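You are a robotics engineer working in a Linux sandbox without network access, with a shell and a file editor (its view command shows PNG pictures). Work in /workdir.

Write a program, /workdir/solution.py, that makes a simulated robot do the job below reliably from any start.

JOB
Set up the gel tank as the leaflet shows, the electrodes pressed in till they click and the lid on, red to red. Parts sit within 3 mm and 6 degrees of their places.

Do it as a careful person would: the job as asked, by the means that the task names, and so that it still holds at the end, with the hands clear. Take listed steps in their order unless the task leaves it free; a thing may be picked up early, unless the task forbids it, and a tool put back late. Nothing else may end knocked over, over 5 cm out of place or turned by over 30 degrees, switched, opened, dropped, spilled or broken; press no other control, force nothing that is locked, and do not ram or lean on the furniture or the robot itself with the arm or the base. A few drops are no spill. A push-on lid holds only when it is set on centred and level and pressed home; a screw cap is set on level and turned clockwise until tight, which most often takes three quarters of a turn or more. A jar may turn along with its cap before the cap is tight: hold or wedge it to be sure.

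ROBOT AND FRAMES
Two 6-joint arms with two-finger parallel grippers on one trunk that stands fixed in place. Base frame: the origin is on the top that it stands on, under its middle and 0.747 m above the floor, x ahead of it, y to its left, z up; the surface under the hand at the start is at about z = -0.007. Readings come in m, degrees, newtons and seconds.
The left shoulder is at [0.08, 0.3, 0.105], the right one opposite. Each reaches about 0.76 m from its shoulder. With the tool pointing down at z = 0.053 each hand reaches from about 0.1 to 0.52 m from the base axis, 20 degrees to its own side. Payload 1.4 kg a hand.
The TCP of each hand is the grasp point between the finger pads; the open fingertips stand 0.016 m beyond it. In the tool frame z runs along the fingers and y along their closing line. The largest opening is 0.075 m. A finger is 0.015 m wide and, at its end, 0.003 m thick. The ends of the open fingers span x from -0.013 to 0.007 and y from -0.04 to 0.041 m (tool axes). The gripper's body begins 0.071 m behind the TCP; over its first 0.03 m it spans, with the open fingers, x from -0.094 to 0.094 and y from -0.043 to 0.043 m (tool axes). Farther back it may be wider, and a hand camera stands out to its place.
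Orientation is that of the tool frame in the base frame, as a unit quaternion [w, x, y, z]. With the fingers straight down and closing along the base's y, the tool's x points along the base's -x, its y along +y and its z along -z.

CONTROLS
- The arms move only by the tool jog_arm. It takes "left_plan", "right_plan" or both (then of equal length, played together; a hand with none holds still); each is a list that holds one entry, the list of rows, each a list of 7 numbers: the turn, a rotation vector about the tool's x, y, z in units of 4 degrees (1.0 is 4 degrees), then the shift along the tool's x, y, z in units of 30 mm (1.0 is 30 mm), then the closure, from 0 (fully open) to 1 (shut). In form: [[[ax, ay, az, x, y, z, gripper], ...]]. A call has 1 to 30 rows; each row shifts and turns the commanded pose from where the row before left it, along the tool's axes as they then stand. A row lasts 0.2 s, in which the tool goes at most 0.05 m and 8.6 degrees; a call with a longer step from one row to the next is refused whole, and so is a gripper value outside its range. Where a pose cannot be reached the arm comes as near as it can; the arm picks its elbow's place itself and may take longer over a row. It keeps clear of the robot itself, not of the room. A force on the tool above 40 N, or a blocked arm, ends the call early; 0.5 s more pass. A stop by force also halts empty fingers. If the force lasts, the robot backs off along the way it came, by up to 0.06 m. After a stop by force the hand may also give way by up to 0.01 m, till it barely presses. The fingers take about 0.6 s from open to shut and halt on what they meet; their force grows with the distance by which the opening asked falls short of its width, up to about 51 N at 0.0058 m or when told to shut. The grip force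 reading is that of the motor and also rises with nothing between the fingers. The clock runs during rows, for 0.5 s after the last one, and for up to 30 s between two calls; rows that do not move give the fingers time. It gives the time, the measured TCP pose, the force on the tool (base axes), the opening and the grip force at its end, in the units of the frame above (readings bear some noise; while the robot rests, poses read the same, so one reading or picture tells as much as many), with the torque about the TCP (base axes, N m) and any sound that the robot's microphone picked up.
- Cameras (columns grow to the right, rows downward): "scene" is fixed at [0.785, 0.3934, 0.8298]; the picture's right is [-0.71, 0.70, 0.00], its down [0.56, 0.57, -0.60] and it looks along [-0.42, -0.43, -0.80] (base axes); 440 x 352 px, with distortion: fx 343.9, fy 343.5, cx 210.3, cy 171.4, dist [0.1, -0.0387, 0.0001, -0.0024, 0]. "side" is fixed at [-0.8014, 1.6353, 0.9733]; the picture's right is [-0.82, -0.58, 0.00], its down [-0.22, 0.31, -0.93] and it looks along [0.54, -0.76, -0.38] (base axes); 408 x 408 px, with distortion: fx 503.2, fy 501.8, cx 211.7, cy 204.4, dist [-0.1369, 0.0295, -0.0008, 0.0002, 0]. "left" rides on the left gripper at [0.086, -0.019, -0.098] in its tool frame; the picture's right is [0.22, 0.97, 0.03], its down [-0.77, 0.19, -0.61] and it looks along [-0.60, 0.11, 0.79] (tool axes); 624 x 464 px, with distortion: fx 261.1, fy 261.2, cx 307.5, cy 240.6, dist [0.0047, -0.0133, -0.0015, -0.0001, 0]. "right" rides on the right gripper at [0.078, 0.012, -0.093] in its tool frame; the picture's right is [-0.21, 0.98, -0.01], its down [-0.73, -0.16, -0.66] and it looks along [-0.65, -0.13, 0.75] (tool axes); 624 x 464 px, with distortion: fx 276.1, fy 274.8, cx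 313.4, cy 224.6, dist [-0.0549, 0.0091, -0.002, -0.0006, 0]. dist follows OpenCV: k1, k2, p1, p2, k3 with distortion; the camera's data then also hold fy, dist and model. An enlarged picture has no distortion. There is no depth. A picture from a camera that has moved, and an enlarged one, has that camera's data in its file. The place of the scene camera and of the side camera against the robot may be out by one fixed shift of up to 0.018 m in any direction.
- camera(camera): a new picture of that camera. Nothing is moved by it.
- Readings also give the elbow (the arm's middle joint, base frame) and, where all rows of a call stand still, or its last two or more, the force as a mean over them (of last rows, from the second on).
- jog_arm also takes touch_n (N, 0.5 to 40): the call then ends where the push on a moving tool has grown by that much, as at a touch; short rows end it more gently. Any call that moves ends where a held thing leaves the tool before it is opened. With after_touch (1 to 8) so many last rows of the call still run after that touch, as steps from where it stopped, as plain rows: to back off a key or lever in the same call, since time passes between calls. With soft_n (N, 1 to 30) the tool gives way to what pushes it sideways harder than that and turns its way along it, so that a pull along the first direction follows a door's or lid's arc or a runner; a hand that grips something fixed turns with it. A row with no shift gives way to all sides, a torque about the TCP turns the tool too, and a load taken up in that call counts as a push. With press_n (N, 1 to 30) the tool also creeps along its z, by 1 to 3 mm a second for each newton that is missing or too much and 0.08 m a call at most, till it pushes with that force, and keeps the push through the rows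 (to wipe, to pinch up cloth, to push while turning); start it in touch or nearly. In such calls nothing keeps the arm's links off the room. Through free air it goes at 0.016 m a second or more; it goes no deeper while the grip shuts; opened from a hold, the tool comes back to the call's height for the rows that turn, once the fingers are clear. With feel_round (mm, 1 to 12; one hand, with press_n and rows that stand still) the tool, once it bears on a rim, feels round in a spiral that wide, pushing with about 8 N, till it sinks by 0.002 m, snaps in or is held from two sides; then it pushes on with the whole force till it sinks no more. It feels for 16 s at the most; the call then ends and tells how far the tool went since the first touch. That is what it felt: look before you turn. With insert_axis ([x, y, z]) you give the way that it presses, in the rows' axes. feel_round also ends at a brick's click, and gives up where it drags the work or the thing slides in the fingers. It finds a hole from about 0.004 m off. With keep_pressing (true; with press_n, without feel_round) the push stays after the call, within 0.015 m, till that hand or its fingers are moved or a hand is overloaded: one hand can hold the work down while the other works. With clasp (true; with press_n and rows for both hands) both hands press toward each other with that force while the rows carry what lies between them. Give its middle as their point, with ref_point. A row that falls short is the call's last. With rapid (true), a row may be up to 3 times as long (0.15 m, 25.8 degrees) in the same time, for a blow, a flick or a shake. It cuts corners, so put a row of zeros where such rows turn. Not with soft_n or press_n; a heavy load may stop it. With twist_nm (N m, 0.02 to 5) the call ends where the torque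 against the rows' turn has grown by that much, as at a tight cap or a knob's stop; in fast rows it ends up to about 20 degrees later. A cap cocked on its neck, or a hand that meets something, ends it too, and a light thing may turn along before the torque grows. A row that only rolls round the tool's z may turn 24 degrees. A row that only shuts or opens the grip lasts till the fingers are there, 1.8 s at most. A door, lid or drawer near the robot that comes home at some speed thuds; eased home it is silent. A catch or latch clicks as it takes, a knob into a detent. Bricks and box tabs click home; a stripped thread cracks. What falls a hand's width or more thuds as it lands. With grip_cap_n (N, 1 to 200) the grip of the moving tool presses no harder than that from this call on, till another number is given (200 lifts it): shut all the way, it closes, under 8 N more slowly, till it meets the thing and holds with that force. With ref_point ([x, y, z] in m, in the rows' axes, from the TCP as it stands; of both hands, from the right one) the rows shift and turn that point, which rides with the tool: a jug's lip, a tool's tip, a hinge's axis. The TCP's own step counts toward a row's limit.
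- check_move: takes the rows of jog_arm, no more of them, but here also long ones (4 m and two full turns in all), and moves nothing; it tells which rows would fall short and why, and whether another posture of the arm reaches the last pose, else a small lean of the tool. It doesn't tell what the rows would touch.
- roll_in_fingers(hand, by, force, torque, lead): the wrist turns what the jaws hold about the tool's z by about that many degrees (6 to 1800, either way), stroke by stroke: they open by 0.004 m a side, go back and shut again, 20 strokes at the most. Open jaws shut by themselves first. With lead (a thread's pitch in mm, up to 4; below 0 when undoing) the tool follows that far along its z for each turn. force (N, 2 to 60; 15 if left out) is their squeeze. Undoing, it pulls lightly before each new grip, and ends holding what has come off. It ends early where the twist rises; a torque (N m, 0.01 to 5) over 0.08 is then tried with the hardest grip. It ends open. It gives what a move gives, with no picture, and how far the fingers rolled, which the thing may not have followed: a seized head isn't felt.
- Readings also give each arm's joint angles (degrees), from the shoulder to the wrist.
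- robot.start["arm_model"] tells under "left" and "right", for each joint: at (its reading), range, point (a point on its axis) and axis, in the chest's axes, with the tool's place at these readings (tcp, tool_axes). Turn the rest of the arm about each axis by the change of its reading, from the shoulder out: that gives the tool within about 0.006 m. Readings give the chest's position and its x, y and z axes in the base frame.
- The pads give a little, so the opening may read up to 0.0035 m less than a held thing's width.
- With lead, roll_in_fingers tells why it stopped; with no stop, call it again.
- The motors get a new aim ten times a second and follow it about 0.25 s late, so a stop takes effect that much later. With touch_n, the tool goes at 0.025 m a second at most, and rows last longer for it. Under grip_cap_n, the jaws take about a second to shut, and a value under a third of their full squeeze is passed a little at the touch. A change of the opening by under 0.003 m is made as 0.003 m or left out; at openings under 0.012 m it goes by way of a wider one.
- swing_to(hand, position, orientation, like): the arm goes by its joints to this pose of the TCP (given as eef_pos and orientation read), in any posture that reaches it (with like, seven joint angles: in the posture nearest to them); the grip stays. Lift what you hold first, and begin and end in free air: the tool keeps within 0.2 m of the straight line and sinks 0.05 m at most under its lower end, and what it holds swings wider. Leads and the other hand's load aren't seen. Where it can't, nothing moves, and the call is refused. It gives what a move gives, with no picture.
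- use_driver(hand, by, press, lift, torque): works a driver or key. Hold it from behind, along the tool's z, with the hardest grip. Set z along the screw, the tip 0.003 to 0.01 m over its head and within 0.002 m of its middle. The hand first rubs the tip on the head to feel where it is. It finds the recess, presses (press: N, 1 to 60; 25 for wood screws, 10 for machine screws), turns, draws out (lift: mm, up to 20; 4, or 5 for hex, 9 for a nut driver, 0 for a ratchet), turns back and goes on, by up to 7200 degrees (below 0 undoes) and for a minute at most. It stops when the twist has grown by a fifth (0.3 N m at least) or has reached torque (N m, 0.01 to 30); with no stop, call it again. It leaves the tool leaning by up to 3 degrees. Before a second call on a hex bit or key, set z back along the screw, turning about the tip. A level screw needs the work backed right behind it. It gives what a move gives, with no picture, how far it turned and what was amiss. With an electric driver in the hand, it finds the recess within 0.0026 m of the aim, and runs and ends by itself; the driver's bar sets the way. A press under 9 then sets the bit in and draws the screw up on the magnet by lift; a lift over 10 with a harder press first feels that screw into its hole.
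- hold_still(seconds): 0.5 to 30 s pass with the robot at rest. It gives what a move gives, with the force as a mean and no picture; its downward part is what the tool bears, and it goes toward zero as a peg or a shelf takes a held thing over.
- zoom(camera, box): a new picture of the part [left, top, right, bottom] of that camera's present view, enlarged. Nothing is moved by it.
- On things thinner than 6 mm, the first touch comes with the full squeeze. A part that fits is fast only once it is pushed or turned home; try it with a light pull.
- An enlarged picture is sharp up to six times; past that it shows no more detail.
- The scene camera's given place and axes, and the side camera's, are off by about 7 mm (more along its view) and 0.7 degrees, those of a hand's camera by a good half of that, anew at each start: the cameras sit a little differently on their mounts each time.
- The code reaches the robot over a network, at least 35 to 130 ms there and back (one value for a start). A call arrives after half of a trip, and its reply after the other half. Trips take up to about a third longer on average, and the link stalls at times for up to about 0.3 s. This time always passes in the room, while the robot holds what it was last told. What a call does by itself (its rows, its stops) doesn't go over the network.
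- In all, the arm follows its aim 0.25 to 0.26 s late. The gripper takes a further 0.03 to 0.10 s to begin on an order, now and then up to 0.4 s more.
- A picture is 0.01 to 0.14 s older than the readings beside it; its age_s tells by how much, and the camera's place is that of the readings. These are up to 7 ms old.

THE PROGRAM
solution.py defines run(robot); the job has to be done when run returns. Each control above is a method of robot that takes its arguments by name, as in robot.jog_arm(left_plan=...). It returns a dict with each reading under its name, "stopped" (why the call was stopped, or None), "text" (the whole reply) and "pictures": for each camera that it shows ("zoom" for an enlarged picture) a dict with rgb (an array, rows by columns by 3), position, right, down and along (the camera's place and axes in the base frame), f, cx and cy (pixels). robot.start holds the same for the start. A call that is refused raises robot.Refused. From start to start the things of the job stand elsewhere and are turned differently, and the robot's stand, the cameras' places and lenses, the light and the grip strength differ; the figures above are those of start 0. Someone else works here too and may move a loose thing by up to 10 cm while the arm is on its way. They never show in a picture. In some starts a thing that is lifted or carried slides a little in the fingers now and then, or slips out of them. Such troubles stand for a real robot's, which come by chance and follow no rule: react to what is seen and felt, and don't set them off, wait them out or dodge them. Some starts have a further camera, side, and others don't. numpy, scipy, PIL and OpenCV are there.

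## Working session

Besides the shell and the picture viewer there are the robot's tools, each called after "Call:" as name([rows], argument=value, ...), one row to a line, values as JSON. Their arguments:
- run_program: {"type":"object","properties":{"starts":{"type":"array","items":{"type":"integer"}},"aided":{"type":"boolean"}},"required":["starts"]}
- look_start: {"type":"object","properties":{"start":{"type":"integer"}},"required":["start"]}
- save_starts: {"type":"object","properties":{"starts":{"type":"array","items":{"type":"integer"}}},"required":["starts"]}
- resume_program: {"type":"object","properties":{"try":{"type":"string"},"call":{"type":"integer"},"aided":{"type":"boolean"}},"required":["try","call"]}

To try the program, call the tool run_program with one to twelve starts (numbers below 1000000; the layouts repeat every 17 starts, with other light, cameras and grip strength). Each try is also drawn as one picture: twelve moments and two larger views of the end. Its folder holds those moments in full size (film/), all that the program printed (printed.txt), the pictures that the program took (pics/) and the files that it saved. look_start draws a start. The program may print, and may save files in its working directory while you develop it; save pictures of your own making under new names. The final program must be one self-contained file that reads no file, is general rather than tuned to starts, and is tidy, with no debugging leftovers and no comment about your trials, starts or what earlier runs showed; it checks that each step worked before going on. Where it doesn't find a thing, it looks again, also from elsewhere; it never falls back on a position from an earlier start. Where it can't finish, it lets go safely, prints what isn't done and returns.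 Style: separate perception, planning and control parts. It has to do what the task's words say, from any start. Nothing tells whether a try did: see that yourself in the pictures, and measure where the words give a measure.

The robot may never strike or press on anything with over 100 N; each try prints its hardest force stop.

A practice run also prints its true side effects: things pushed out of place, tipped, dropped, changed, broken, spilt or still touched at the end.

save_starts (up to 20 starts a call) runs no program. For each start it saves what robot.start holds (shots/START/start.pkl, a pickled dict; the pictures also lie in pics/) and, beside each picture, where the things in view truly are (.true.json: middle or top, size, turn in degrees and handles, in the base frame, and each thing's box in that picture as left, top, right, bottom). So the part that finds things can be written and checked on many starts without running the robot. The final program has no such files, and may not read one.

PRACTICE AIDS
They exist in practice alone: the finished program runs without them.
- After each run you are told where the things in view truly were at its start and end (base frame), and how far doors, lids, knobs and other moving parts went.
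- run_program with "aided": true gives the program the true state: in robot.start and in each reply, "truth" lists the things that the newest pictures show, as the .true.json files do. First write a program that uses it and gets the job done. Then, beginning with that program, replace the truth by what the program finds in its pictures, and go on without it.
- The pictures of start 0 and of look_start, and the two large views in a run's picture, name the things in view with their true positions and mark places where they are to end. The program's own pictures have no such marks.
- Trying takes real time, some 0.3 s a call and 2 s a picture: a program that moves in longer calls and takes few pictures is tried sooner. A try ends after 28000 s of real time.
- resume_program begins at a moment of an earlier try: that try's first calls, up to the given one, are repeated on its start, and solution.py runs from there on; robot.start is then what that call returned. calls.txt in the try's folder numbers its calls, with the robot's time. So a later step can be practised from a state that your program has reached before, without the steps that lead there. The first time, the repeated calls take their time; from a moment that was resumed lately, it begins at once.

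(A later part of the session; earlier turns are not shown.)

```bash
cd /workdir; cat src/g_control.py
```

```text
# ==================================================================================================
# Control
# ==================================================================================================

class Arm:
    """Moves one arm to true poses. The command is led beyond the joints' friction in the way that
    each has to turn; whatever else keeps the joints off their command is learnt as a bias."""

    FRICTION = np.radians([.22, .22, .28, .2, .25, .25])
    STIFFNESS = np.array([80, 80, 80, 10, 10, 10])
    WIDEST = 75 * MM

    def __init__(self, robot, hand):
        self.robot, self.hand = robot, hand
        self.aim = hand.joints
        self.lead, self.bias = np.zeros(6), np.zeros(6)
        self.opening = self.WIDEST
        self.reply = robot.start
        self.clicked = False

    def _rows(self, aims):
        closure = np.clip(1 - self.opening / self.WIDEST, 0, 1)
        rows, at = [], self.hand.chain.forward(self.aim)
        for aim in aims:
            for tool in straight_line(at, self.hand.chain.forward(aim), 45 * MM, 8 * DEG):
                step, at = between(at, tool), tool
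                rows.append([*step[3:] / (4 * DEG), *step[:3] / (30 * MM), closure])
        return np.array(rows).tolist()

    def _play(self, aims):
        """Commands these joint angles in turn."""
        rows, self.aim = self._rows(aims), aims[-1]
        for first in range(0, len(rows), 30):
            self.reply = self.robot.jog_arm(**{f"{self.hand.side}_plan": [rows[first:first + 30]]})
            self.hand.take_reading(self.reply)
            self.clicked |= any(sound in str(self.reply.get("heard")) for sound in ("snap", "click"))
            if self.reply["stopped"]:
                self.aim = self.hand.joints
                raise Setback(self.reply["stopped"])

    def follow(self, poses, touching=False):
        aims, at = [], self.hand.joints
        for joints in map(self.hand.joints_for, poses):
            self.lead = np.clip(self.lead + 3 * (joints - at), -self.FRICTION, self.FRICTION)
            aims.append(joints + self.lead + self.bias)
            at = joints
        self._play(aims + aims[-1:])
        lag = self.aim - self.hand.joints
        self.lead = np.clip(lag - self.bias, -self.FRICTION, self.FRICTION)
        if not touching:
            self.bias = np.clip(lag - self.lead, -3 * DEG, 3 * DEG)
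            self.aim = self.hand.joints + self.lead + self.bias

    def glide(self, goal, step=12 * MM, touching=False):
        self.follow(straight_line(self.hand.tool(), goal, step), touching)

    def lower(self, goal):
        """Goes down gently, and tells by how much something kept the tool above the goal."""
        self.glide(goal, 4 * MM, touching=True)
        return self.hand.tool()[2, 3] - goal[2, 3]

    def lift(self, height):
        self.glide(raised(self.hand.tool(), height), 8 * MM)

    def is_at(self, goal, tolerance):
        """Whether the tool is within the tolerance sideways, and nearly so in height and angle."""
        error = between(goal, self.hand.tool())
        sideways = goal[:3, :3] @ (error[:3] + np.cross(error[3:], 30 * MM * Z))
        return norm(sideways * [1, 1, .35]) < tolerance and norm(error[3:]) * 70 * MM < tolerance

    def settle(self, goal, tolerance=.6 * MM):
        for _ in range(6):
            if self.is_at(goal, tolerance):
                break
            self.glide(goal)
            tolerance *= 1.1

    def set_opening(self, opening):
        self.opening = opening
        self._play([self.aim] * 3)

    def relax(self):
        """Stops pushing on whatever the tool touches."""
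        self.lead = np.zeros(6)
        self._play(list(np.linspace(self.aim, self.hand.joints + self.bias, 4)[1:]))

    def press(self, point, force):
        """Pushes straight down at a point of the load, by commanding each joint as far beyond
        where it is as its share of that force takes."""
        hand = self.hand
        held = apply(inv(hand.tool()), point)
        levers = np.array([apply(hand.tool(hand.joints + 1e-6 * joint), held)[2] - point[2] for joint in np.eye(6)])
        aim = hand.joints + self.bias - force * levers * 1e6 / self.STIFFNESS
        aim = np.clip(aim, hand.chain.low + DEG, hand.chain.high - DEG)
        self._play([*np.linspace(self.aim, aim, 6)[1:], aim])


class Watch:
    """Moves the hands about and looks through their cameras."""

    def __init__(self, robot):
        self.robot = robot
        self.world = World(robot.start)
        self.planner = Planner(self.world)
        self.arms = {hand: Arm(robot, hand) for hand in self.world.hands.values()}
        self.parked = set()
        self.picture = None

    def park(self, hand):
        if hand not in self.parked:
            self.arms[hand].follow(self.planner.way(hand, self.planner.parking(hand)))
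            self.parked.add(hand)

    def travel(self, hand, goal):
        for other in self.arms:
            if other is not hand:
                self.park(other)
        self.parked.discard(hand)
        self.arms[hand].follow(self.planner.way(hand, goal))

    def photograph(self, hand):
        self.picture = Picture(self.robot.camera(camera=hand.side)["pictures"][hand.side])
        return self.picture

    def look(self, hand):
        """Takes a picture, follows the known things in it and seeks the lost ones."""
        world = self.world
        seen = world.follow(hand, self.photograph(hand))
        for thing in world.loose():
            if not thing.sightings and world.detect(hand, self.picture, thing):
                confirmed = self.look_closely(hand, thing)
                thing.sightings = len(confirmed)
                seen |= confirmed
        return seen

    def look_closely(self, hand, *things):
        """Enlarges the part of the last picture that shows these things; returns those it finds."""
        world, whole = self.world, self.picture
        boxes = np.concatenate([world.box(hand, whole, thing) for thing in things])
        low, high = np.clip([boxes.min(0) - 10, boxes.max(0) + 10], 0, whole.size)
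        half = np.clip(max((high - low) / whole.size), .25, 1) * whole.size / 2
        middle = np.clip((low + high) / 2, half, whole.size - half)
        box = np.r_[middle - half, middle + half].astype(int).tolist()
        picture = Picture(self.robot.zoom(camera=hand.side, box=box)["pictures"]["zoom"], whole.white)
        return {thing for thing in things if thing.sightings and world.track(hand, picture, thing)}

    def inspect(self, hand, *things):
        """Looks at things in a whole picture and in an enlarged one; returns all that either shows."""
        return self.look(hand) | self.look_closely(hand, *things)

    def search(self, things, most=None):
        """Looks from one place after another till each of the things has been seen twice."""
        world, first = self.world, things[0]
        near = world.place(first)[:3, 3] if first.sightings else world.last_seen.get(first)
        for hand, tool in itertools.islice(self.planner.lookouts(near), most):
            if all(thing.sightings > 1 for thing in things):
                break
            if world.load(hand) is world.things["lid"]:
                continue
            if not world.load(hand):
                self.arms[hand].opening = Arm.WIDEST
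            self.travel(hand, self.planner.aloft(hand, tool))
            self.look(hand)

    def find(self, thing):
        self.search([thing])
        if thing.sightings < 2:
            raise Defeat(f"the {thing.name} is nowhere to be seen")

    def confirm(self, hand, thing, millimetres, degrees):
        """Makes sure that a thing on the table is still about where it was."""
        world = self.world
        before = world.place(thing)
        world.doubt(thing, millimetres, degrees)
        seen = self.look(hand)
        if not (self.look_closely(hand, thing) or thing in seen and not thing.misses):
            world.forget(thing)
            raise Setback(f"the {thing.name} isn't where it was")
        if norm(world.corners(thing) - world.corners(thing, before), axis=1).max() > 20 * MM:
            raise Setback(f"the {thing.name} has moved")

    def read_leaflet(self):
        for hand, tool in self.planner.reading_poses():
            self.travel(hand, tool)
            order = comb_order(self.world, hand, self.photograph(hand))
            if order:
                return order
        raise Defeat("the leaflet can't be read")


class Assembly(Watch):
    """Carries out the steps, looking before and after each move that matters."""

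    TRIES = 10
    # Where to aim next (millimetres along and across the tank) while a part lands on an edge.
    NUDGES = [(0, 0), (1.5, 0), (-1.5, 0), (0, 1.5), (0, -1.5), (2, 2), (-2, -2), (2, -2), (-2, 2)]
    PUSHES = (14, 22, 29, 35)

    def __init__(self, robot):
        super().__init__(robot)
        self.tab = None

    def present_grip(self, thing):
        return Grip(thing.holder, inv(self.world.belief[thing]), self.tab)

    def check_hold(self, thing):
        """Makes sure that the fingers are as far apart as the part's tab is thick."""
        if thing.holder.opening < self.tab.thickness * MM / 3:
            self.world.forget(thing)
            raise Setback("the fingers are empty")

    def find_in_hand(self, thing):
        """Looks how a part lies in the fingers, allowing more and more for its having slid."""
        hand, closing = thing.holder, self.tab.closing
        self.check_hold(thing)
        for slide in (1.5, 6):
            self.world.belief.loosen(thing, spread(slide * (1.1 - closing), slide * (.1 + 1.5 * closing)))
            if thing in self.inspect(hand, thing):
                return
        raise Setback("it can't be made out in the fingers")

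    def take(self, thing, grip, attempt):
        world, planner, hand, arm = self.world, self.planner, grip.hand, self.arms[grip.hand]

        def above(height):
            return raised(world.place(thing), height * MM) @ grip.tool
        arm.opening = grip.opening
        self.travel(hand, planner.beside(hand, above(0), attempt))
        self.confirm(hand, thing, 4, 4)
        arm.glide(planner.aloft(hand, above(0)))
        arm.settle(above(28), 1.5 * MM)
        self.confirm(hand, thing, .5, .5)
        if planner.fit_opening(grip, thing) < -MM:
            raise Setback("there is no room for the fingers")
        arm.opening = grip.opening
        arm.settle(above(grip.tab.depth + 3))
        if arm.lower(above(0)) > 7 * MM:
            raise Setback("the fingers landed on something")
        arm.settle(above(0), MM)
        planner.vacated.setdefault(thing, world.corners(thing))
        arm.set_opening(0)
        if abs(hand.opening + MM - grip.tab.thickness * MM * world.scale) > 2 * MM + .06 * hand.opening:
            arm.set_opening(grip.opening)
            world.forget(thing)
            raise Setback("the fingers missed it")
        self.tab = grip.tab
        world.clamp(thing, hand, grip.tab)
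        arm.lift(30 * MM)
        self.find_in_hand(thing)

    def release(self, arm):
        arm.relax()
        arm.set_opening(arm.hand.opening + 9 * MM)

    def put_down(self, thing, place):
        world, hand, arm = self.world, thing.holder, self.arms[thing.holder]

        def above(height):
            return raised(place, height * MM) @ inv(world.belief[thing])
        self.travel(hand, above(25))
        self.find_in_hand(thing)
        arm.settle(above(10), 1.5 * MM)
        for height in (-4, -8, -12):
            if arm.lower(above(height)) > 3 * MM:
                break
        self.release(arm)
        world.hand_over(thing, None, spread(2, 2))
        arm.lift(30 * MM)

    def line_up(self, step, above):
        """Brings a held part to rest just over its seat, guided by the hand's camera."""
        hand, arm = step.thing.holder, self.arms[step.thing.holder]
        arm.settle(above(step.entry + 5), 1.2 * MM)
        for _ in range(3):
            self.inspect(hand, step.thing, self.world.tank)
            if arm.is_at(above(step.entry + 4), .7 * MM):
                break
            arm.settle(above(step.entry + 4))

    def goes_home(self, step, seat, above):
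        """Lowers a part into its seat, presses it if it has to click, and tells whether it is home."""
        thing, arm = step.thing, self.arms[step.thing.holder]
        arm.clicked = False
        if step.entry > 15 and arm.lower(above(step.entry - 10)) > 4.5 * MM:
            return False
        arm.lower(above(-3))
        self.check_hold(thing)
        height = self.world.place(thing)[2, 3] - seat[2, 3]
        if not step.clicks:
            return height < 5 * MM
        for force in self.PUSHES:
            if not arm.clicked and height < 12 * MM:
                arm.press(self.world.place(thing)[:3, 3], force)
        return arm.clicked

    def seat(self, step, attempt):
        world, planner, thing = self.world, self.planner, step.thing
        hand, arm = thing.holder, self.arms[thing.holder]
        _, turned = planner.best_seat(step, self.present_grip(thing), 0)

        def above(height, nudge=(0, 0)):
            return planner.seat(step, turned) @ shift(np.r_[nudge, height] * MM) @ inv(world.belief[thing])
        self.travel(hand, planner.aloft(hand, shift(step.standoff * MM * X) @ above(step.entry)))
        world.doubt(world.tank, 3, 1.5)
        self.find_in_hand(thing)
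        self.confirm(hand, world.tank, .5, .3)
        arm.glide(planner.aloft(hand, above(step.entry)))
        for nudge in self.NUDGES:
            self.line_up(step, partial(above, nudge=nudge))
            home = self.goes_home(step, planner.seat(step, turned), partial(above, nudge=nudge))
            world.doubt(world.tank, 1, .5)
            if home:
                break
            arm.relax()
            arm.lift((above(step.entry + 5) - hand.tool())[2, 3])
            self.find_in_hand(thing)
        else:
            raise Setback("it doesn't go into its seat")
        self.release(arm)
        world.leave_in_tank(thing, step.seat)
        arm.lift(35 * MM)
        if thing not in self.inspect(hand, thing) and world.lacks_colour(hand, self.picture, thing):
            world.forget(thing)
            raise Setback("it didn't stay in its seat")
        world.join(thing, step.seat)

    def complete(self, step):
        """Brings a part to its seat, by way of the table where one grip won't do."""
        thing, planner = step.thing, self.planner
        for attempt in range(self.TRIES):
            try:
                self.find(self.world.tank)
                if not thing.holder:
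                    self.find(thing)
                    self.take(thing, planner.next_grip(step), attempt)
                grip = self.present_grip(thing)
                if np.isfinite(planner.best_seat(step, grip, 0)[0]):
                    self.seat(step, attempt)
                else:
                    self.put_down(thing, planner.stopover(step, grip))
            except Setback as setback:
                print(f"Trouble with the {thing.name}: {setback}.")
                self.recover(thing)
            if thing.seated:
                return
        raise Defeat(f"the {thing.name} could not be seated")

    def recover(self, thing):
        """After a setback, finds out whether the part is still in the fingers."""
        if thing.holder:
            with suppress(Setback):
                self.arms[thing.holder].relax()
                self.check_hold(thing)

    def run(self):
        things = self.world.things
        try:
            self.search(list(things.values()), most=10)
            for step in assembly_steps(things, self.read_leaflet()):
                self.complete(step)
        except (Defeat, Setback) as reason:
            missing = [thing.name for thing in self.world.loose() if thing.tabs]
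            print(f"Not done, because {reason}. Not in place: {', '.join(missing)}.")
        for hand in self.arms:
            self.park(hand)


def run(robot):
    Assembly(robot).run()
```

```bash
cd /workdir; cat dev/trace.py dev/logger.py tr.sh dev/view.py dev/off.py; cat src/e_leaflet.py; ls runs/012_start26 runs/012_start28
```

```text
# ---- development trace ----
_TF=open('trace.txt','w')
def _p(*a): print(len(_L.log)-1,*a,file=_TF,flush=True)
_U=np.array([1e3]*3+[57.3]*3)
def _wrap(cls,name,after=None,before=None):
    f=getattr(cls,name,None)
    if f is None: return
    def g(*a,**k):
        if before: before(*a,**k)
        try: r=f(*a,**k)
        except Exception as e:
            _p('  !',name,repr(e)); raise
        if after: after(r,*a,**k)
        return r
    setattr(cls,name,g)
_Q=[]; _SNAP={}
def _conv(r,s,*a):
    th=[x for x in a if isinstance(x,Thing)][0]; fit=[x for x in a if isinstance(x,Fit)]
    if fit: _Q.append((th.name,fit[0].quality,fit[0].extent))
_wrap(World,'convincing',_conv)
_E={}
def _inn(s,h,th,fit,*a,**k): _E[th.name]=(fit.pull-between(fit.place,s.seen_from(h,th)))*_U
_wrap(World,'take_in',before=_inn)
def _looked(tag):
    def f(r,s,hand,*a,**k):
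        best={}
        for n,q,e in _Q: best[n]=max(best.get(n,(0,0)),(q,e))
        _Q.clear(); ok={t.name for t in r}; W=getattr(s,'world',s)
        _p('  ',tag,hand.side[0],' '.join(f"{n[:5].strip()}{'+' if n in ok else '-'}{q:.2f}/{e:.0f}"+(f"({norm(_E[n][:3]):.1f},{norm(_E[n][3:]):.1f})" if n in _E else '') for n,(q,e) in best.items())); _E.clear()
        _SNAP[len(_L.log)-1]=dict(side=hand.side,things={t.name:W.seen_from(hand,t) for t in W.known()},places={t.name:W.place(t) for t in W.known()},mount=W.belief[hand.mount],opening=hand.opening,scale=W.scale,tool=hand.tool(),joints=hand.joints,ok=ok,tank=W.tank.shape.drawing)
        _pickle.dump(_SNAP,open('snap.pkl','wb'))
    return f
_wrap(World,'follow',_looked('look')); _wrap(Watch,'look_closely',_looked('zoom'))
def _extra(s): return {k:v for k,v in s.reply.items() if not k.startswith(('left','right','chest','stops so','stopped in')) and k not in('t','text','pictures','truth') and v}
def _followed(r,s,poses,*a,**k):
    e=np.kron(np.eye(2),poses[-1][:3,:3])@between(poses[-1],s.hand.tool())*_U
    _p('  move',s.hand.side[0],len(poses),(poses[-1][:3,3]*1e3).round(0),'err',e.round(1),'f',s.reply[s.hand.side+'_wrist_force'],k or '',_extra(s) or '')
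_wrap(Arm,'follow',_followed)
_wrap(Arm,'press',lambda r,s,*a,**k:_p('  press',a[1:],k,(s.hand.tool()[:3,3]*1e3).round(1),'f',s.reply[s.hand.side+'_wrist_force'],_extra(s)))
_wrap(Arm,'set_opening',lambda r,s,*a,**k:_p('  grip',s.hand.opening,s.reply[s.hand.side+'_grip_force'],(s.hand.tool()[:3,3]*1e3).round(1),'f',s.reply[s.hand.side+'_wrist_force'],_extra(s) or ''))
_wrap(Assembly,'take',before=lambda s,th,g,*a,**k:_p('TAKE',th.name,g.hand.side,'lean %.0f'%np.degrees(np.arcsin(g.tool[2,0])),'open %.0f'%(g.opening*1e3),(s.world.place(th)[:3,3]*1e3).round(0)),
      after=lambda r,s,th,g,*a,**k:th.holder is g.hand and _p('  in hand',(between(inv(g.tool),s.world.belief[th])*_U).round(1)))
def _seated(r,s,step,*a,**k):
    _p('HOME' if r else 'BLOCKED',step.thing.name,min((between(s.planner.seat(step,t),s.world.place(step.thing))*_U for t in (0,1)),key=lambda e:abs(e[5])).round(1),'scale %.3f'%s.world.scale)
_wrap(Assembly,'goes_home',_seated)
_wrap(Assembly,'put_down',before=lambda s,th,pl,*a:_p('PUT',th.name,(pl[:3,3]*1e3).round(0),round(bearing(pl[:3,0])/DEG)))
_wrap(Watch,'read_leaflet',lambda r,s:_p('LEAFLET',r))
_wrap(World,'forget',before=lambda s,th:th.sightings and _p('  forget',th.name,th.sightings,(s.place(th)[:3,3]*1e3).round(0)))
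_wrap(World,'detect',lambda r,s,h,p,th:r and _p('  found',th.name,(s.place(th)[:3,3]*1e3).round(0),round(bearing(s.place(th)[:3,0])/DEG),'up %.2f'%s.place(th)[2,2]))


# ---- development harness ----
import pickle as _pickle, time as _time, traceback as _tb
np.set_printoptions(suppress=True, linewidth=200)
class _Logged:
    def __init__(s, robot): s._r=robot; s.start=robot.start; s.Refused=robot.Refused; s.log=[('start',{},robot.start)]
    def __getattr__(s, name):
        f=getattr(s._r,name)
        def call(**kw):
            r=f(**kw); s.log.append((name,kw,r)); return r
        return call
_run=run
def run(robot):
    global _L
    _L=_Logged(robot); t=_time.process_time()
    try: _run(_L)
    except Exception: print(_tb.format_exc()[-1500:])
    finally:
        for _,_,r in _L.log:
            for p in r.get('pictures',{}).values(): p['rgb']=cv2.imencode('.png',p['rgb'])[1]
        _pickle.dump(_L.log,open('log.pkl','wb'))
        print('calls',len(_L.log),'cpu %.0f'%(_time.process_time()-t))
#!/bin/sh
# tr.sh run [from to] : short trace
f=$(ls -d runs/$1*/ | head -1)trace.txt
if [ -z "$2" ]; then grep -E "TAKE|HOME|BLOCKED|PUT|LEAFLET|!|press|forget" $f | cut -c1-150
else awk -v a=$2 -v b=$3 '$1>=a && $1<=b' $f | grep -vE "${4:-xxxx}" | cut -c1-${5:-190}; fi
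# view.py run cols scale idx... (o suffix = overlay)
exec(open('dev/off.py').read())
run=glob.glob(f'runs/{sys.argv[1]}')[0][5:]; L=pickle.load(open(f'runs/{run}/log.pkl','rb')); S=pickle.load(open(f'runs/{run}/snap.pkl','rb')); K=make_kit(); ims=[]
for a in sys.argv[4:]:
    i=int(a.rstrip('o')); d=list(L[i][2]['pictures'].values())[0]; d=dict(d,rgb=cv2.imdecode(d['rgb'],1)); P=Picture(d); im=P.rgb[...,::-1].copy()
    if a.endswith('o') and i in S:
        s=S[i]; K['tank'].shape=Shape(s.get('tank',K['tank'].shape.drawing)); tool=inv(s['mount']); tool[:3,3]/=s['scale']
        for n,T in s['things'].items():
            o=Outline(P,K[n].shape,T,[(finger_shape(round(s['opening']/MM),round(s['scale'],2)),tool)]+[(K[m].shape,U) for m,U in s['things'].items() if m!=n])
            for u,v in zip(o.pixels,o.along): cv2.line(im,tuple(((u-v)*16).astype(int)),tuple(((u+v)*16).astype(int)),(0,255,255) if n in s['ok'] else (255,0,255),1,cv2.LINE_AA,4)
    cv2.putText(im,a,(5,25),0,.8,(0,0,255),2); ims.append(im)
mont(ims,'tmp/m.png',int(sys.argv[2]),float(sys.argv[3]))
import sys,glob,pickle,time,json; sys.path[:0]=['dev','.']
for f in sorted(glob.glob('src/*.py')): exec(compile(open(f).read(),f,'exec'))
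np.set_printoptions(suppress=True,linewidth=200)
from mont import mont
def load(run):
    L=pickle.load(open(f'runs/{run}/log.pkl','rb'))
    for _,_,r in L:
        for p in r.get('pictures',{}).values(): p['rgb']=cv2.imdecode(p['rgb'],1)
    return L
NAMES={'gel tank':'tank','gel tray':'tray','gel tank lid':'lid','casting gate':'gate','red electrode':'red electrode','black electrode':'black electrode',**{f'{c} gel comb':f'{c} comb' for c in('blue','green','orange')}}
def truths(replies):
    out={}
    for r in replies:
        new={}
        for t in r.get('truth') or []:
            if t['name'] in NAMES: new.setdefault(NAMES[t['name']],[]).append(t)
        for k,v in new.items():
            if len(v)>=len(out.get(k,[])): out[k]=v
    return out
def error(W,th,TT):
    T=W.place(th); c=apply(T,(th.shape.high*Z)/2*W.scale); ts=TT.get('gate' if 'gate' in th.name else th.name)
    if not ts: return np.full(4,np.nan)
    t=min(ts,key=lambda t:norm(c-t['centre'])); m=180 if th.reversible else 360
    return np.r_[(c-t['centre'])*1e3,(np.degrees(bearing(T[:3,0]))-t['yaw']+m/2)%m-m/2]
def overlay(W,hand,P,z=1,things=None):
    im=cv2.resize(P.rgb[...,::-1],None,fx=z,fy=z,interpolation=cv2.INTER_CUBIC)
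    tool=inv(W.belief[hand.mount])
    for o in [Outline(P,th.shape,W.seen_from(hand,th),W.screens(hand,P,th)) for th in things or W.known()]+[Outline(P,hand.fingers(),tool,[])]:
        for u,a in zip(o.pixels,o.along):
            p=(u+.5)*z-.5; cv2.line(im,tuple(((p-a*1.)*16).astype(int)),tuple(((p+a*1.)*16).astype(int)),(255,0,255),1,cv2.LINE_AA,4)
    return im
def crop_fit(P,shape,T,others=(),size=460,label=''):
    o=Outline(P,shape,T,others); o.search(3); s,_=o.matcher(.8)(np.zeros(len(o.weight)))
    lo=np.maximum(o.pixels.min(0)-6,0).astype(int); hi=np.minimum(o.pixels.max(0)+6,P.size).astype(int); z=size/(hi-lo).max()
    im=cv2.resize(P.rgb[lo[1]:hi[1],lo[0]:hi[0],::-1],None,fx=z,fy=z,interpolation=cv2.INTER_CUBIC)
    for u,a,v,w in zip(o.pixels,o.along,s,o.weight):
        p=(u-lo+.5)*z-.5; a=a*(.5+3*w); cv2.line(im,tuple(((p-a)*16).astype(int)),tuple(((p+a)*16).astype(int)),(0,255,255) if v>.3 else (255,0,255),1,cv2.LINE_AA,4)
    cv2.putText(im,label+' %.2f/%d'%(s@o.weight/o.weight.sum(),o.weight.sum()),(3,15),0,.5,(0,0,255),2)
    return im


# ==================================================================================================
# Perception: the leaflet
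# ==================================================================================================

def patches(picture, colour):
    """The middles and areas of the patches of one colour."""
    mask = picture.is_coloured(colour) & (picture.hsv[..., 1] > .4)
    mask = cv2.morphologyEx(mask.astype(np.uint8), cv2.MORPH_CLOSE, np.ones((3, 3)))
    _, _, stats, middles = cv2.connectedComponentsWithStats(mask)
    return [(middle, area) for middle, area in zip(middles[1:], stats[1:, cv2.CC_STAT_AREA]) if area > 40]


def comb_order(world, hand, picture):
    """The combs' colours from the tank's black end, which the leaflet draws on the left, to its red
    end; None if the picture doesn't show the three drawn combs close together in a row."""
    boxes = [world.box(hand, picture, thing) for thing in world.known() if set(thing.marks) & set(TEETH)]
    largest, order = 0, None
    for trio in itertools.product(*(patches(picture, colour) for colour in TEETH)):
        middles, areas = map(np.array, zip(*trio))
        ranks = np.argsort(-bearing(picture.rays(middles) @ hand.camera()[:3, :3].T))
        first, second = np.diff(middles[ranks], axis=0) / np.sqrt(areas.mean())
        in_a_row = norm(first - second) < .45 and 1.2 < norm(first + second) < 4
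        real = any(((middles > low) & (middles < high)).all(1).any() for low, high in boxes)
        if in_a_row and not real and areas.min() > max(largest, areas.max() / 2.5):
            largest, order = areas.min(), [list(TEETH)[rank] for rank in ranks]
    return order
runs/012_start26:
calls.txt
film
film.png
log.pkl
pics
printed.txt
snap.pkl
solution.py
trace.txt

runs/012_start28:
calls.txt
film
film.png
log.pkl
pics
printed.txt
snap.pkl
solution.py
trace.txt
```

```bash
cd /workdir; ./tr.sh 012_start28 | head -150 | cut -c1-170; ls -la --time-style=full-iso runs/*/calls.txt | tail -16
```

```text
24   forget first gate 1 [ 256. -115.   -1.]
28   forget first gate 1 [ 551. -110.   -5.]
28   forget second gate 1 [ 616. -527.   -4.]
42 LEAFLET ['blue', 'green', 'orange']
42 TAKE red electrode right lean 0 open 24 [256. -29.  -1.]
73   press (14,) {} [ 222.7 -300.1   60.1] f [-0.8, 0.3, 10.9] {'heard': 'snap'}
73 HOME red electrode [-0.3 -0.4  0.9 -0.2 -0.2  0.2] scale 0.956
78 TAKE black electrode right lean 0 open 24 [257.  31.  -0.]
95   forget tray 7 [ 387. -390.   -2.]
98   forget first gate 1 [261.  32.  -1.]
98   forget second gate 1 [255.  32.  -4.]
110   press (14,) {} [ 243.6 -126.6   60.4] f [-0.2, 0.8, 12.7] {'heard': 'snap'}
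110 HOME black electrode [ 0.2 -0.1  0.5  0.2  0.4 -0.1] scale 0.954
115 TAKE tray right lean 0 open 17 [ 387. -389.   -1.]
152 HOME tray [ 0.2  0.1  0.6  0.2 -0.1  0.1] scale 0.954
169   forget first gate 1 [535. -83.   2.]
184   forget first gate 1 [ 497. -127.   -4.]
189   forget first gate 1 [ 658. -229.   -2.]
196   forget first gate 1 [ 730. -414.   -0.]
206 TAKE first gate right lean 12 open 20 [517. -72.  12.]
210   forget first gate 2 [516. -72.  12.]
210   ! take Setback("the first gate isn't where it was")
246   forget first gate 1 [ 320. -533.   -1.]
251   forget first gate 1 [ 612. -524.   -3.]
272 TAKE first gate right lean 12 open 20 [531. -89.  -6.]
276   forget first gate 2 [531. -89.  -6.]
276   ! take Setback("the first gate isn't where it was")
282   forget first gate 1 [599. -88.  -1.]
318   forget first gate 1 [ 727. -420.    1.]
324   forget first gate 1 [ 568. -136.   -2.]
-rw-r--r-- 1 agent agent   591 1970-01-01 00:00:00.000000000 +0000 runs/007_start7/calls.txt
-rw-r--r-- 1 agent agent   473 1970-01-01 00:00:00.000000000 +0000 runs/009_start17/calls.txt
-rw-r--r-- 1 agent agent   475 1970-01-01 00:00:00.000000000 +0000 runs/009_start18/calls.txt
-rw-r--r-- 1 agent agent   475 1970-01-01 00:00:00.000000000 +0000 runs/009_start19/calls.txt
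-rw-r--r-- 1 agent agent   477 1970-01-01 00:00:00.000000000 +0000 runs/009_start20/calls.txt
-rw-r--r-- 1 agent agent   473 1970-01-01 00:00:00.000000000 +0000 runs/009_start21/calls.txt
-rw-r--r-- 1 agent agent   473 1970-01-01 00:00:00.000000000 +0000 runs/009_start22/calls.txt
-rw-r--r-- 1 agent agent   475 1970-01-01 00:00:00.000000000 +0000 runs/009_start23/calls.txt
-rw-r--r-- 1 agent agent   473 1970-01-01 00:00:00.000000000 +0000 runs/009_start24/calls.txt
-rw-r--r-- 1 agent agent   475 1970-01-01 00:00:00.000000000 +0000 runs/009_start25/calls.txt
-rw-r--r-- 1 agent agent  5640 1970-01-01 00:00:00.000000000 +0000 runs/010_start24/calls.txt
-rw-r--r-- 1 agent agent 11176 1970-01-01 00:00:00.000000000 +0000 runs/011_start26/calls.txt
-rw-r--r-- 1 agent agent  5054 1970-01-01 00:00:00.000000000 +0000 runs/011_start28/calls.txt
-rw-r--r-- 1 agent agent 34253 1970-01-01 00:00:00.000000000 +0000 runs/012_start26/calls.txt
-rw-r--r-- 1 agent agent  6361 1970-01-01 00:00:00.000000000 +0000 runs/012_start28/calls.txt
-rw-r--r-- 1 agent agent 34231 1970-01-01 00:00:00.000000000 +0000 runs/012_start29/calls.txt
```

```bash
cd /workdir; ls -ld --time-style=full-iso runs/* | tail -22; ls -l --time-style=full-iso src/ dev/ | cut -c30-; for r in 010_start24 011_start26 011_start28 012_start26 012_start28 012_start29; do echo $r $(wc -l < runs/$r/calls.txt) $(grep -cE "camera|zoom" runs/$r/calls.txt); tail -2 runs/$r/printed.txt; done; ls -la runs/012_start26; nproc; uptime
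```

```text
drwxr-xr-x 4 agent agent 4096 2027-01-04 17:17:32.703068378 +0000 runs/005_start10
drwxr-xr-x 4 agent agent 4096 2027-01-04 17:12:57.111056754 +0000 runs/005_start15
drwxr-xr-x 4 agent agent 4096 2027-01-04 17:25:55.679089593 +0000 runs/006_start12
drwxr-xr-x 4 agent agent 4096 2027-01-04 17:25:22.547088196 +0000 runs/006_start13
drwxr-xr-x 4 agent agent 4096 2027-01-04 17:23:32.075083536 +0000 runs/006_start6
drwxr-xr-x 4 agent agent 4096 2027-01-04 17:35:47.035114535 +0000 runs/007_start13
drwxr-xr-x 4 agent agent 4096 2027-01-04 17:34:44.747111908 +0000 runs/007_start7
drwxr-xr-x 4 agent agent 4096 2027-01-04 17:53:04.351158288 +0000 runs/009_start17
drwxr-xr-x 4 agent agent 4096 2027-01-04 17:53:12.219158620 +0000 runs/009_start18
drwxr-xr-x 4 agent agent 4096 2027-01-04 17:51:46.511155005 +0000 runs/009_start19
drwxr-xr-x 4 agent agent 4096 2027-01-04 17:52:49.543157663 +0000 runs/009_start20
drwxr-xr-x 4 agent agent 4096 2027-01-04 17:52:11.219156047 +0000 runs/009_start21
drwxr-xr-x 4 agent agent 4096 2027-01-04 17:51:25.331154111 +0000 runs/009_start22
drwxr-xr-x 4 agent agent 4096 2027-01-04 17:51:49.035155111 +0000 runs/009_start23
drwxr-xr-x 4 agent agent 4096 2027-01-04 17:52:50.879157719 +0000 runs/009_start24
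drwxr-xr-x 4 agent agent 4096 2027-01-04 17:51:31.503154372 +0000 runs/009_start25
drwxr-xr-x 4 agent agent 4096 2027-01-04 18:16:02.055216397 +0000 runs/010_start24
drwxr-xr-x 4 agent agent 4096 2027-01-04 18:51:23.471305875 +0000 runs/011_start26
drwxr-xr-x 4 agent agent 4096 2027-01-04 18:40:37.995278650 +0000 runs/011_start28
drwxr-xr-x 4 agent agent 4096 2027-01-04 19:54:27.327465471 +0000 runs/012_start26
drwxr-xr-x 4 agent agent 4096 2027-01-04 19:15:00.779365654 +0000 runs/012_start28
drwxr-xr-x 4 agent agent 4096 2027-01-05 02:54:59.870505663 +0000 runs/012_start29


9 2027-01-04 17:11:29.904862817 +0000 base.py
8 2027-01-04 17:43:57.143135207 +0000 camerr.py
9 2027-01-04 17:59:43.414358504 +0000 dimfit.py
1 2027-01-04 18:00:38.837693776 +0000 dims.json
7 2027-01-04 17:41:24.380145044 +0000 fingfit.py
3 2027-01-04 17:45:54.714820173 +0000 fric.py
4 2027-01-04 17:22:35.132957784 +0000 geo.py
7 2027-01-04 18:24:39.355613064 +0000 layouts.py
2 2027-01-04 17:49:41.616032975 +0000 logger.py
2 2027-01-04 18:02:08.423630653 +0000 off.py
3 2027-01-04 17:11:14.399052426 +0000 ov1.py
0 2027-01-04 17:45:10.956160364 +0000 regr.py
5 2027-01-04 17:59:43.413925994 +0000 shapes.py
0 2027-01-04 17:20:55.978891234 +0000 show.py
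1 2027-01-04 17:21:19.120045736 +0000 show2.py
6 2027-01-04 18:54:02.123312566 +0000 slip.py
7 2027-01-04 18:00:51.168797966 +0000 sub.py
9 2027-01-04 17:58:58.611621899 +0000 t_col.py
7 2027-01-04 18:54:43.343920496 +0000 t_plan.py
0 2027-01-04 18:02:31.359158598 +0000 t_stats.py
4 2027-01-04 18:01:48.269118377 +0000 t_survey.py
8 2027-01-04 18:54:43.344009966 +0000 trace.py
7 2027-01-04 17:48:18.200204641 +0000 truth.py
8 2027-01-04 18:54:43.344082576 +0000 view.py



8 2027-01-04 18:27:40.551982806 +0000 a_geometry.py
3 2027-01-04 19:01:44.613180241 +0000 b_kit.py
2 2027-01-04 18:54:43.343271846 +0000 c_vision.py
2 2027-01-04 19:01:44.613390841 +0000 d_world.py
3 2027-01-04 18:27:40.543245858 +0000 e_leaflet.py
7 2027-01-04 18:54:43.343686076 +0000 f_planning.py
3 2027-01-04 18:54:43.343833106 +0000 g_control.py
010_start24 302 122

calls 303 cpu 27
011_start26 588 252
Not done, because the lid is nowhere to be seen. Not in place: lid.
calls 589 cpu 66
011_start28 269 112
Not done, because the first gate is nowhere to be seen. Not in place: lid, blue comb, green comb, orange comb, first gate, second gate.
calls 270 cpu 27
012_start26 1715 661
Not done, because the lid could not be seated. Not in place: lid.
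calls 1716 cpu 79
012_start28 341 159
Not done, because the first gate could not be seated. Not in place: lid, blue comb, green comb, orange comb, first gate, second gate.
calls 342 cpu 50
012_start29 1716 661
Trouble with the lid: it doesn't go into its seat.
Trouble with the lid: it doesn't go into its seat.
total 254952
drwxr-xr-x  4 agent agent      4096 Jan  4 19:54 .
drwxr-xr-x 28 agent agent      4096 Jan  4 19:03 ..
-rw-r--r--  1 agent agent     34253 Jan  1  1970 calls.txt
drwxr-xr-x  2 agent agent      4096 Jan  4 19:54 film
-rw-r--r--  1 agent agent   1553759 Jan  1  1970 film.png
-rw-r--r--  1 agent agent 258239799 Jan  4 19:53 log.pkl
drwxr-xr-x  2 agent agent     45056 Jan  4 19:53 pics
-rw-r--r--  1 agent agent       543 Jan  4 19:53 printed.txt
-rw-r--r--  1 agent agent    955972 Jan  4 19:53 snap.pkl
-rw-r--r--  1 agent agent     86948 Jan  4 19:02 solution.py
-rw-r--r--  1 agent agent    116294 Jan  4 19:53 trace.txt
2
 03:15:17 up 10:24,  0 users,  load average: 0.00, 0.00, 0.00
```

```bash
cd /workdir; df -h . /tmp | cat; free -m; du -sh runs; ls runs/012_start29 runs/012_start29/pics | head -20; ls runs/012_start29/pics | wc -l; ls runs/012_start26/pics | wc -l; tail -5 runs/012_start29/trace.txt | cut -c1-170; tail -3 runs/012_start29/calls.txt; cat runs/012_start29/printed.txt; head -12 runs/012_start29/calls.txt
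```

```text
Filesystem      Size  Used Avail Use% Mounted on
/dev/vda        252G  3.6G   78G   5% /
/dev/vda        252G  3.6G   78G   5% /
               total        used        free      shared  buff/cache   available
Mem:            3984         271        3793          13          87        3713
Swap:              0           0           0
2.0G	runs
runs/012_start29:
calls.txt
film
film.png
pics
printed.txt
snap.pkl
solution.py
trace.txt

runs/012_start29/pics:
000_left.json
000_left.png
000_right.json
000_right.png
000_scene.json
000_scene.png
000_side.json
000_side.png
004_right.json
1330
1330
1711    look r lid+0.66/79(0.1,0.0)
1712    zoom r lid+0.63/83(0.0,0.1)
1713   move r 5 [ 261. -212.   89.] err [ 1.3  0.3  3.3 -0.3 -0.   0. ] f [1.8, -1.3, 5.2]  
1714   press (14,) {} [ 262.  -213.    91.4] f [2.4, -2.7, 12.0] {}
1715   press (22,) {} [ 262.2 -213.9   90.5] f [2.3, -0.1, 19.9] {}
1714 1658.2 s jog_arm
1715 1659.9 s jog_arm
1716 1661.7 s jog_arm
Trouble with the lid: it can't be made out in the fingers.
Trouble with the lid: it doesn't go into its seat.
Trouble with the lid: it doesn't go into its seat.
Trouble with the lid: it doesn't go into its seat.
Trouble with the lid: it doesn't go into its seat.
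Trouble with the lid: it doesn't go into its seat.
Trouble with the lid: it doesn't go into its seat.
Trouble with the lid: it doesn't go into its seat.
Trouble with the lid: it doesn't go into its seat.
1 3.9 s jog_arm
2 10.3 s jog_arm
3 10.3 s camera
4 11.0 s zoom
5 11.3 s zoom
6 11.6 s zoom
7 11.8 s zoom
8 16.1 s jog_arm
9 16.1 s camera
10 16.4 s zoom
11 16.6 s zoom
12 16.8 s zoom
```

```bash
cd /workdir; tail -14 runs/012_start26/trace.txt | cut -c1-170; cat runs/012_start26/printed.txt; grep -c BLOCKED runs/012_start26/trace.txt runs/012_start29/trace.txt; grep -n "! seat" runs/012_start29/trace.txt | tail -3;  grep -n "BLOCKED" runs/012_start29/trace.txt | tail -10 | cut -c1-100; cat runs/012_start29/pics/004_right.json; ls runs/012_start29/pics | sed -n 9,30p | tr '\n' ' '
```

```text
1701   move r 1 [ 272. -155.  112.] err [ 0.8  1.   0.3  0.1 -0.1  0.1] f [0.4, -0.9, -1.2]  
1702   move r 1 [ 272. -155.  112.] err [-0.3 -0.1  0.3 -0.2  0.  -0.3] f [1.8, 1.2, -1.1]  
1703    look r lid+0.63/81(0.1,0.0)
1704    zoom r lid+0.63/92(0.1,0.1)
1705   move r 5 [ 272. -155.   94.] err [-1.5 -1.3  3.2 -0.3  0.3 -0.3] f [0.4, -0.5, -0.2]  
1706   press (14,) {} [ 269.1 -155.9   96.5] f [-0.3, -1.3, 11.2] {}
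1707   press (22,) {} [ 268.9 -155.8   96.1] f [1.5, 0.7, 21.1] {}
1708   press (29,) {} [ 267.6 -156.8   92. ] f [-0.3, -0.9, 23.7] {}
1709   press (35,) {} [ 267.5 -156.8   91.5] f [0.2, 0.3, 32.4] {}
1709 BLOCKED lid [ 0.2 -3.7 -5.9 -1.4 -0.5 -0.2] scale 0.940
1711   move r 3 [ 270. -156.  113.] err [-0.8 -0.2  1.4  0.2 -0.1 -0.4] f [-0.2, -0.8, -1.4]  
1712    look r lid+0.64/81(0.1,0.1)
1713    zoom r lid+0.62/92(0.2,0.0)
1715   move r 15 [ 260. -300.  200.] err [-0.5  0.4  0.4  0.1 -0.3 -0.4] f [-0.8, 0.1, -1.3]  
Trouble with the lid: it doesn't go into its seat.
Trouble with the lid: it doesn't go into its seat.
Trouble with the lid: it doesn't go into its seat.
Trouble with the lid: it doesn't go into its seat.
Trouble with the lid: it doesn't go into its seat.
Trouble with the lid: it doesn't go into its seat.
Trouble with the lid: it doesn't go into its seat.
Trouble with the lid: it doesn't go into its seat.
Trouble with the lid: it doesn't go into its seat.
Not done, because the lid could not be seated. Not in place: lid.
calls 1716 cpu 79
runs/012_start26/trace.txt:81
runs/012_start29/trace.txt:79
1593:1565 BLOCKED lid [ 3.  -1.4 -5.5 -1.4 -0.4  0.1] scale 0.973
1608:1580 BLOCKED lid [ 0.5 -4.6  0.6  0.1 -1.3 -0.3] scale 0.973
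1623:1595 BLOCKED lid [ 3.1 -3.2 -5.5 -1.  -0.5  0. ] scale 0.973
1638:1610 BLOCKED lid [ 1.6 -2.  -5.5 -1.6 -0.7 -0.4] scale 0.973
1657:1630 BLOCKED lid [ 2.8 -2.2 -5.7 -0.7 -0.7  0.1] scale 0.973
1672:1645 BLOCKED lid [ 3.4 -2.6 -5.7 -1.1 -0.4 -0.1] scale 0.973
1692:1665 BLOCKED lid [ 2.1 -2.4 -5.7 -1.4 -0.7 -0.3] scale 0.973
1705:1678 BLOCKED lid [ 3.  -3.1 -5.6 -1.3 -0.6  0.1] scale 0.973
1716:1689 BLOCKED lid [ 3.6 -2.4 -5.4 -1.5 -0.5 -0.2] scale 0.973
1729:1702 BLOCKED lid [ 3.7 -2.4 -5.3 -0.7 -0.5 -0.2] scale 0.973
{"position": [0.2194, -0.144, 0.2172], "right": [0.0186, 0.9996, 0.0216], "down": [0.8033, -0.0278, 0.5949], "along": [0.5953, 0.0063, -0.8035], "f": 232.6, "cx": 315.0, "cy": 227.2, "fy": 233.4, "dist": [-0.0056, 0.0058, 0.0011, -0.0009, 0], "model": "radial", "age_s": 0.107}004_right.json 004_right.png 005_zoom.json 005_zoom.png 006_zoom.json 006_zoom.png 007_zoom.json 007_zoom.png 008_zoom.json 008_zoom.png 011_right.json 011_right.png 012_zoom.json 012_zoom.png 013_zoom.json 013_zoom.png 014_zoom.json 014_zoom.png 015_zoom.json 015_zoom.png 017_right.json 017_right.png 
```

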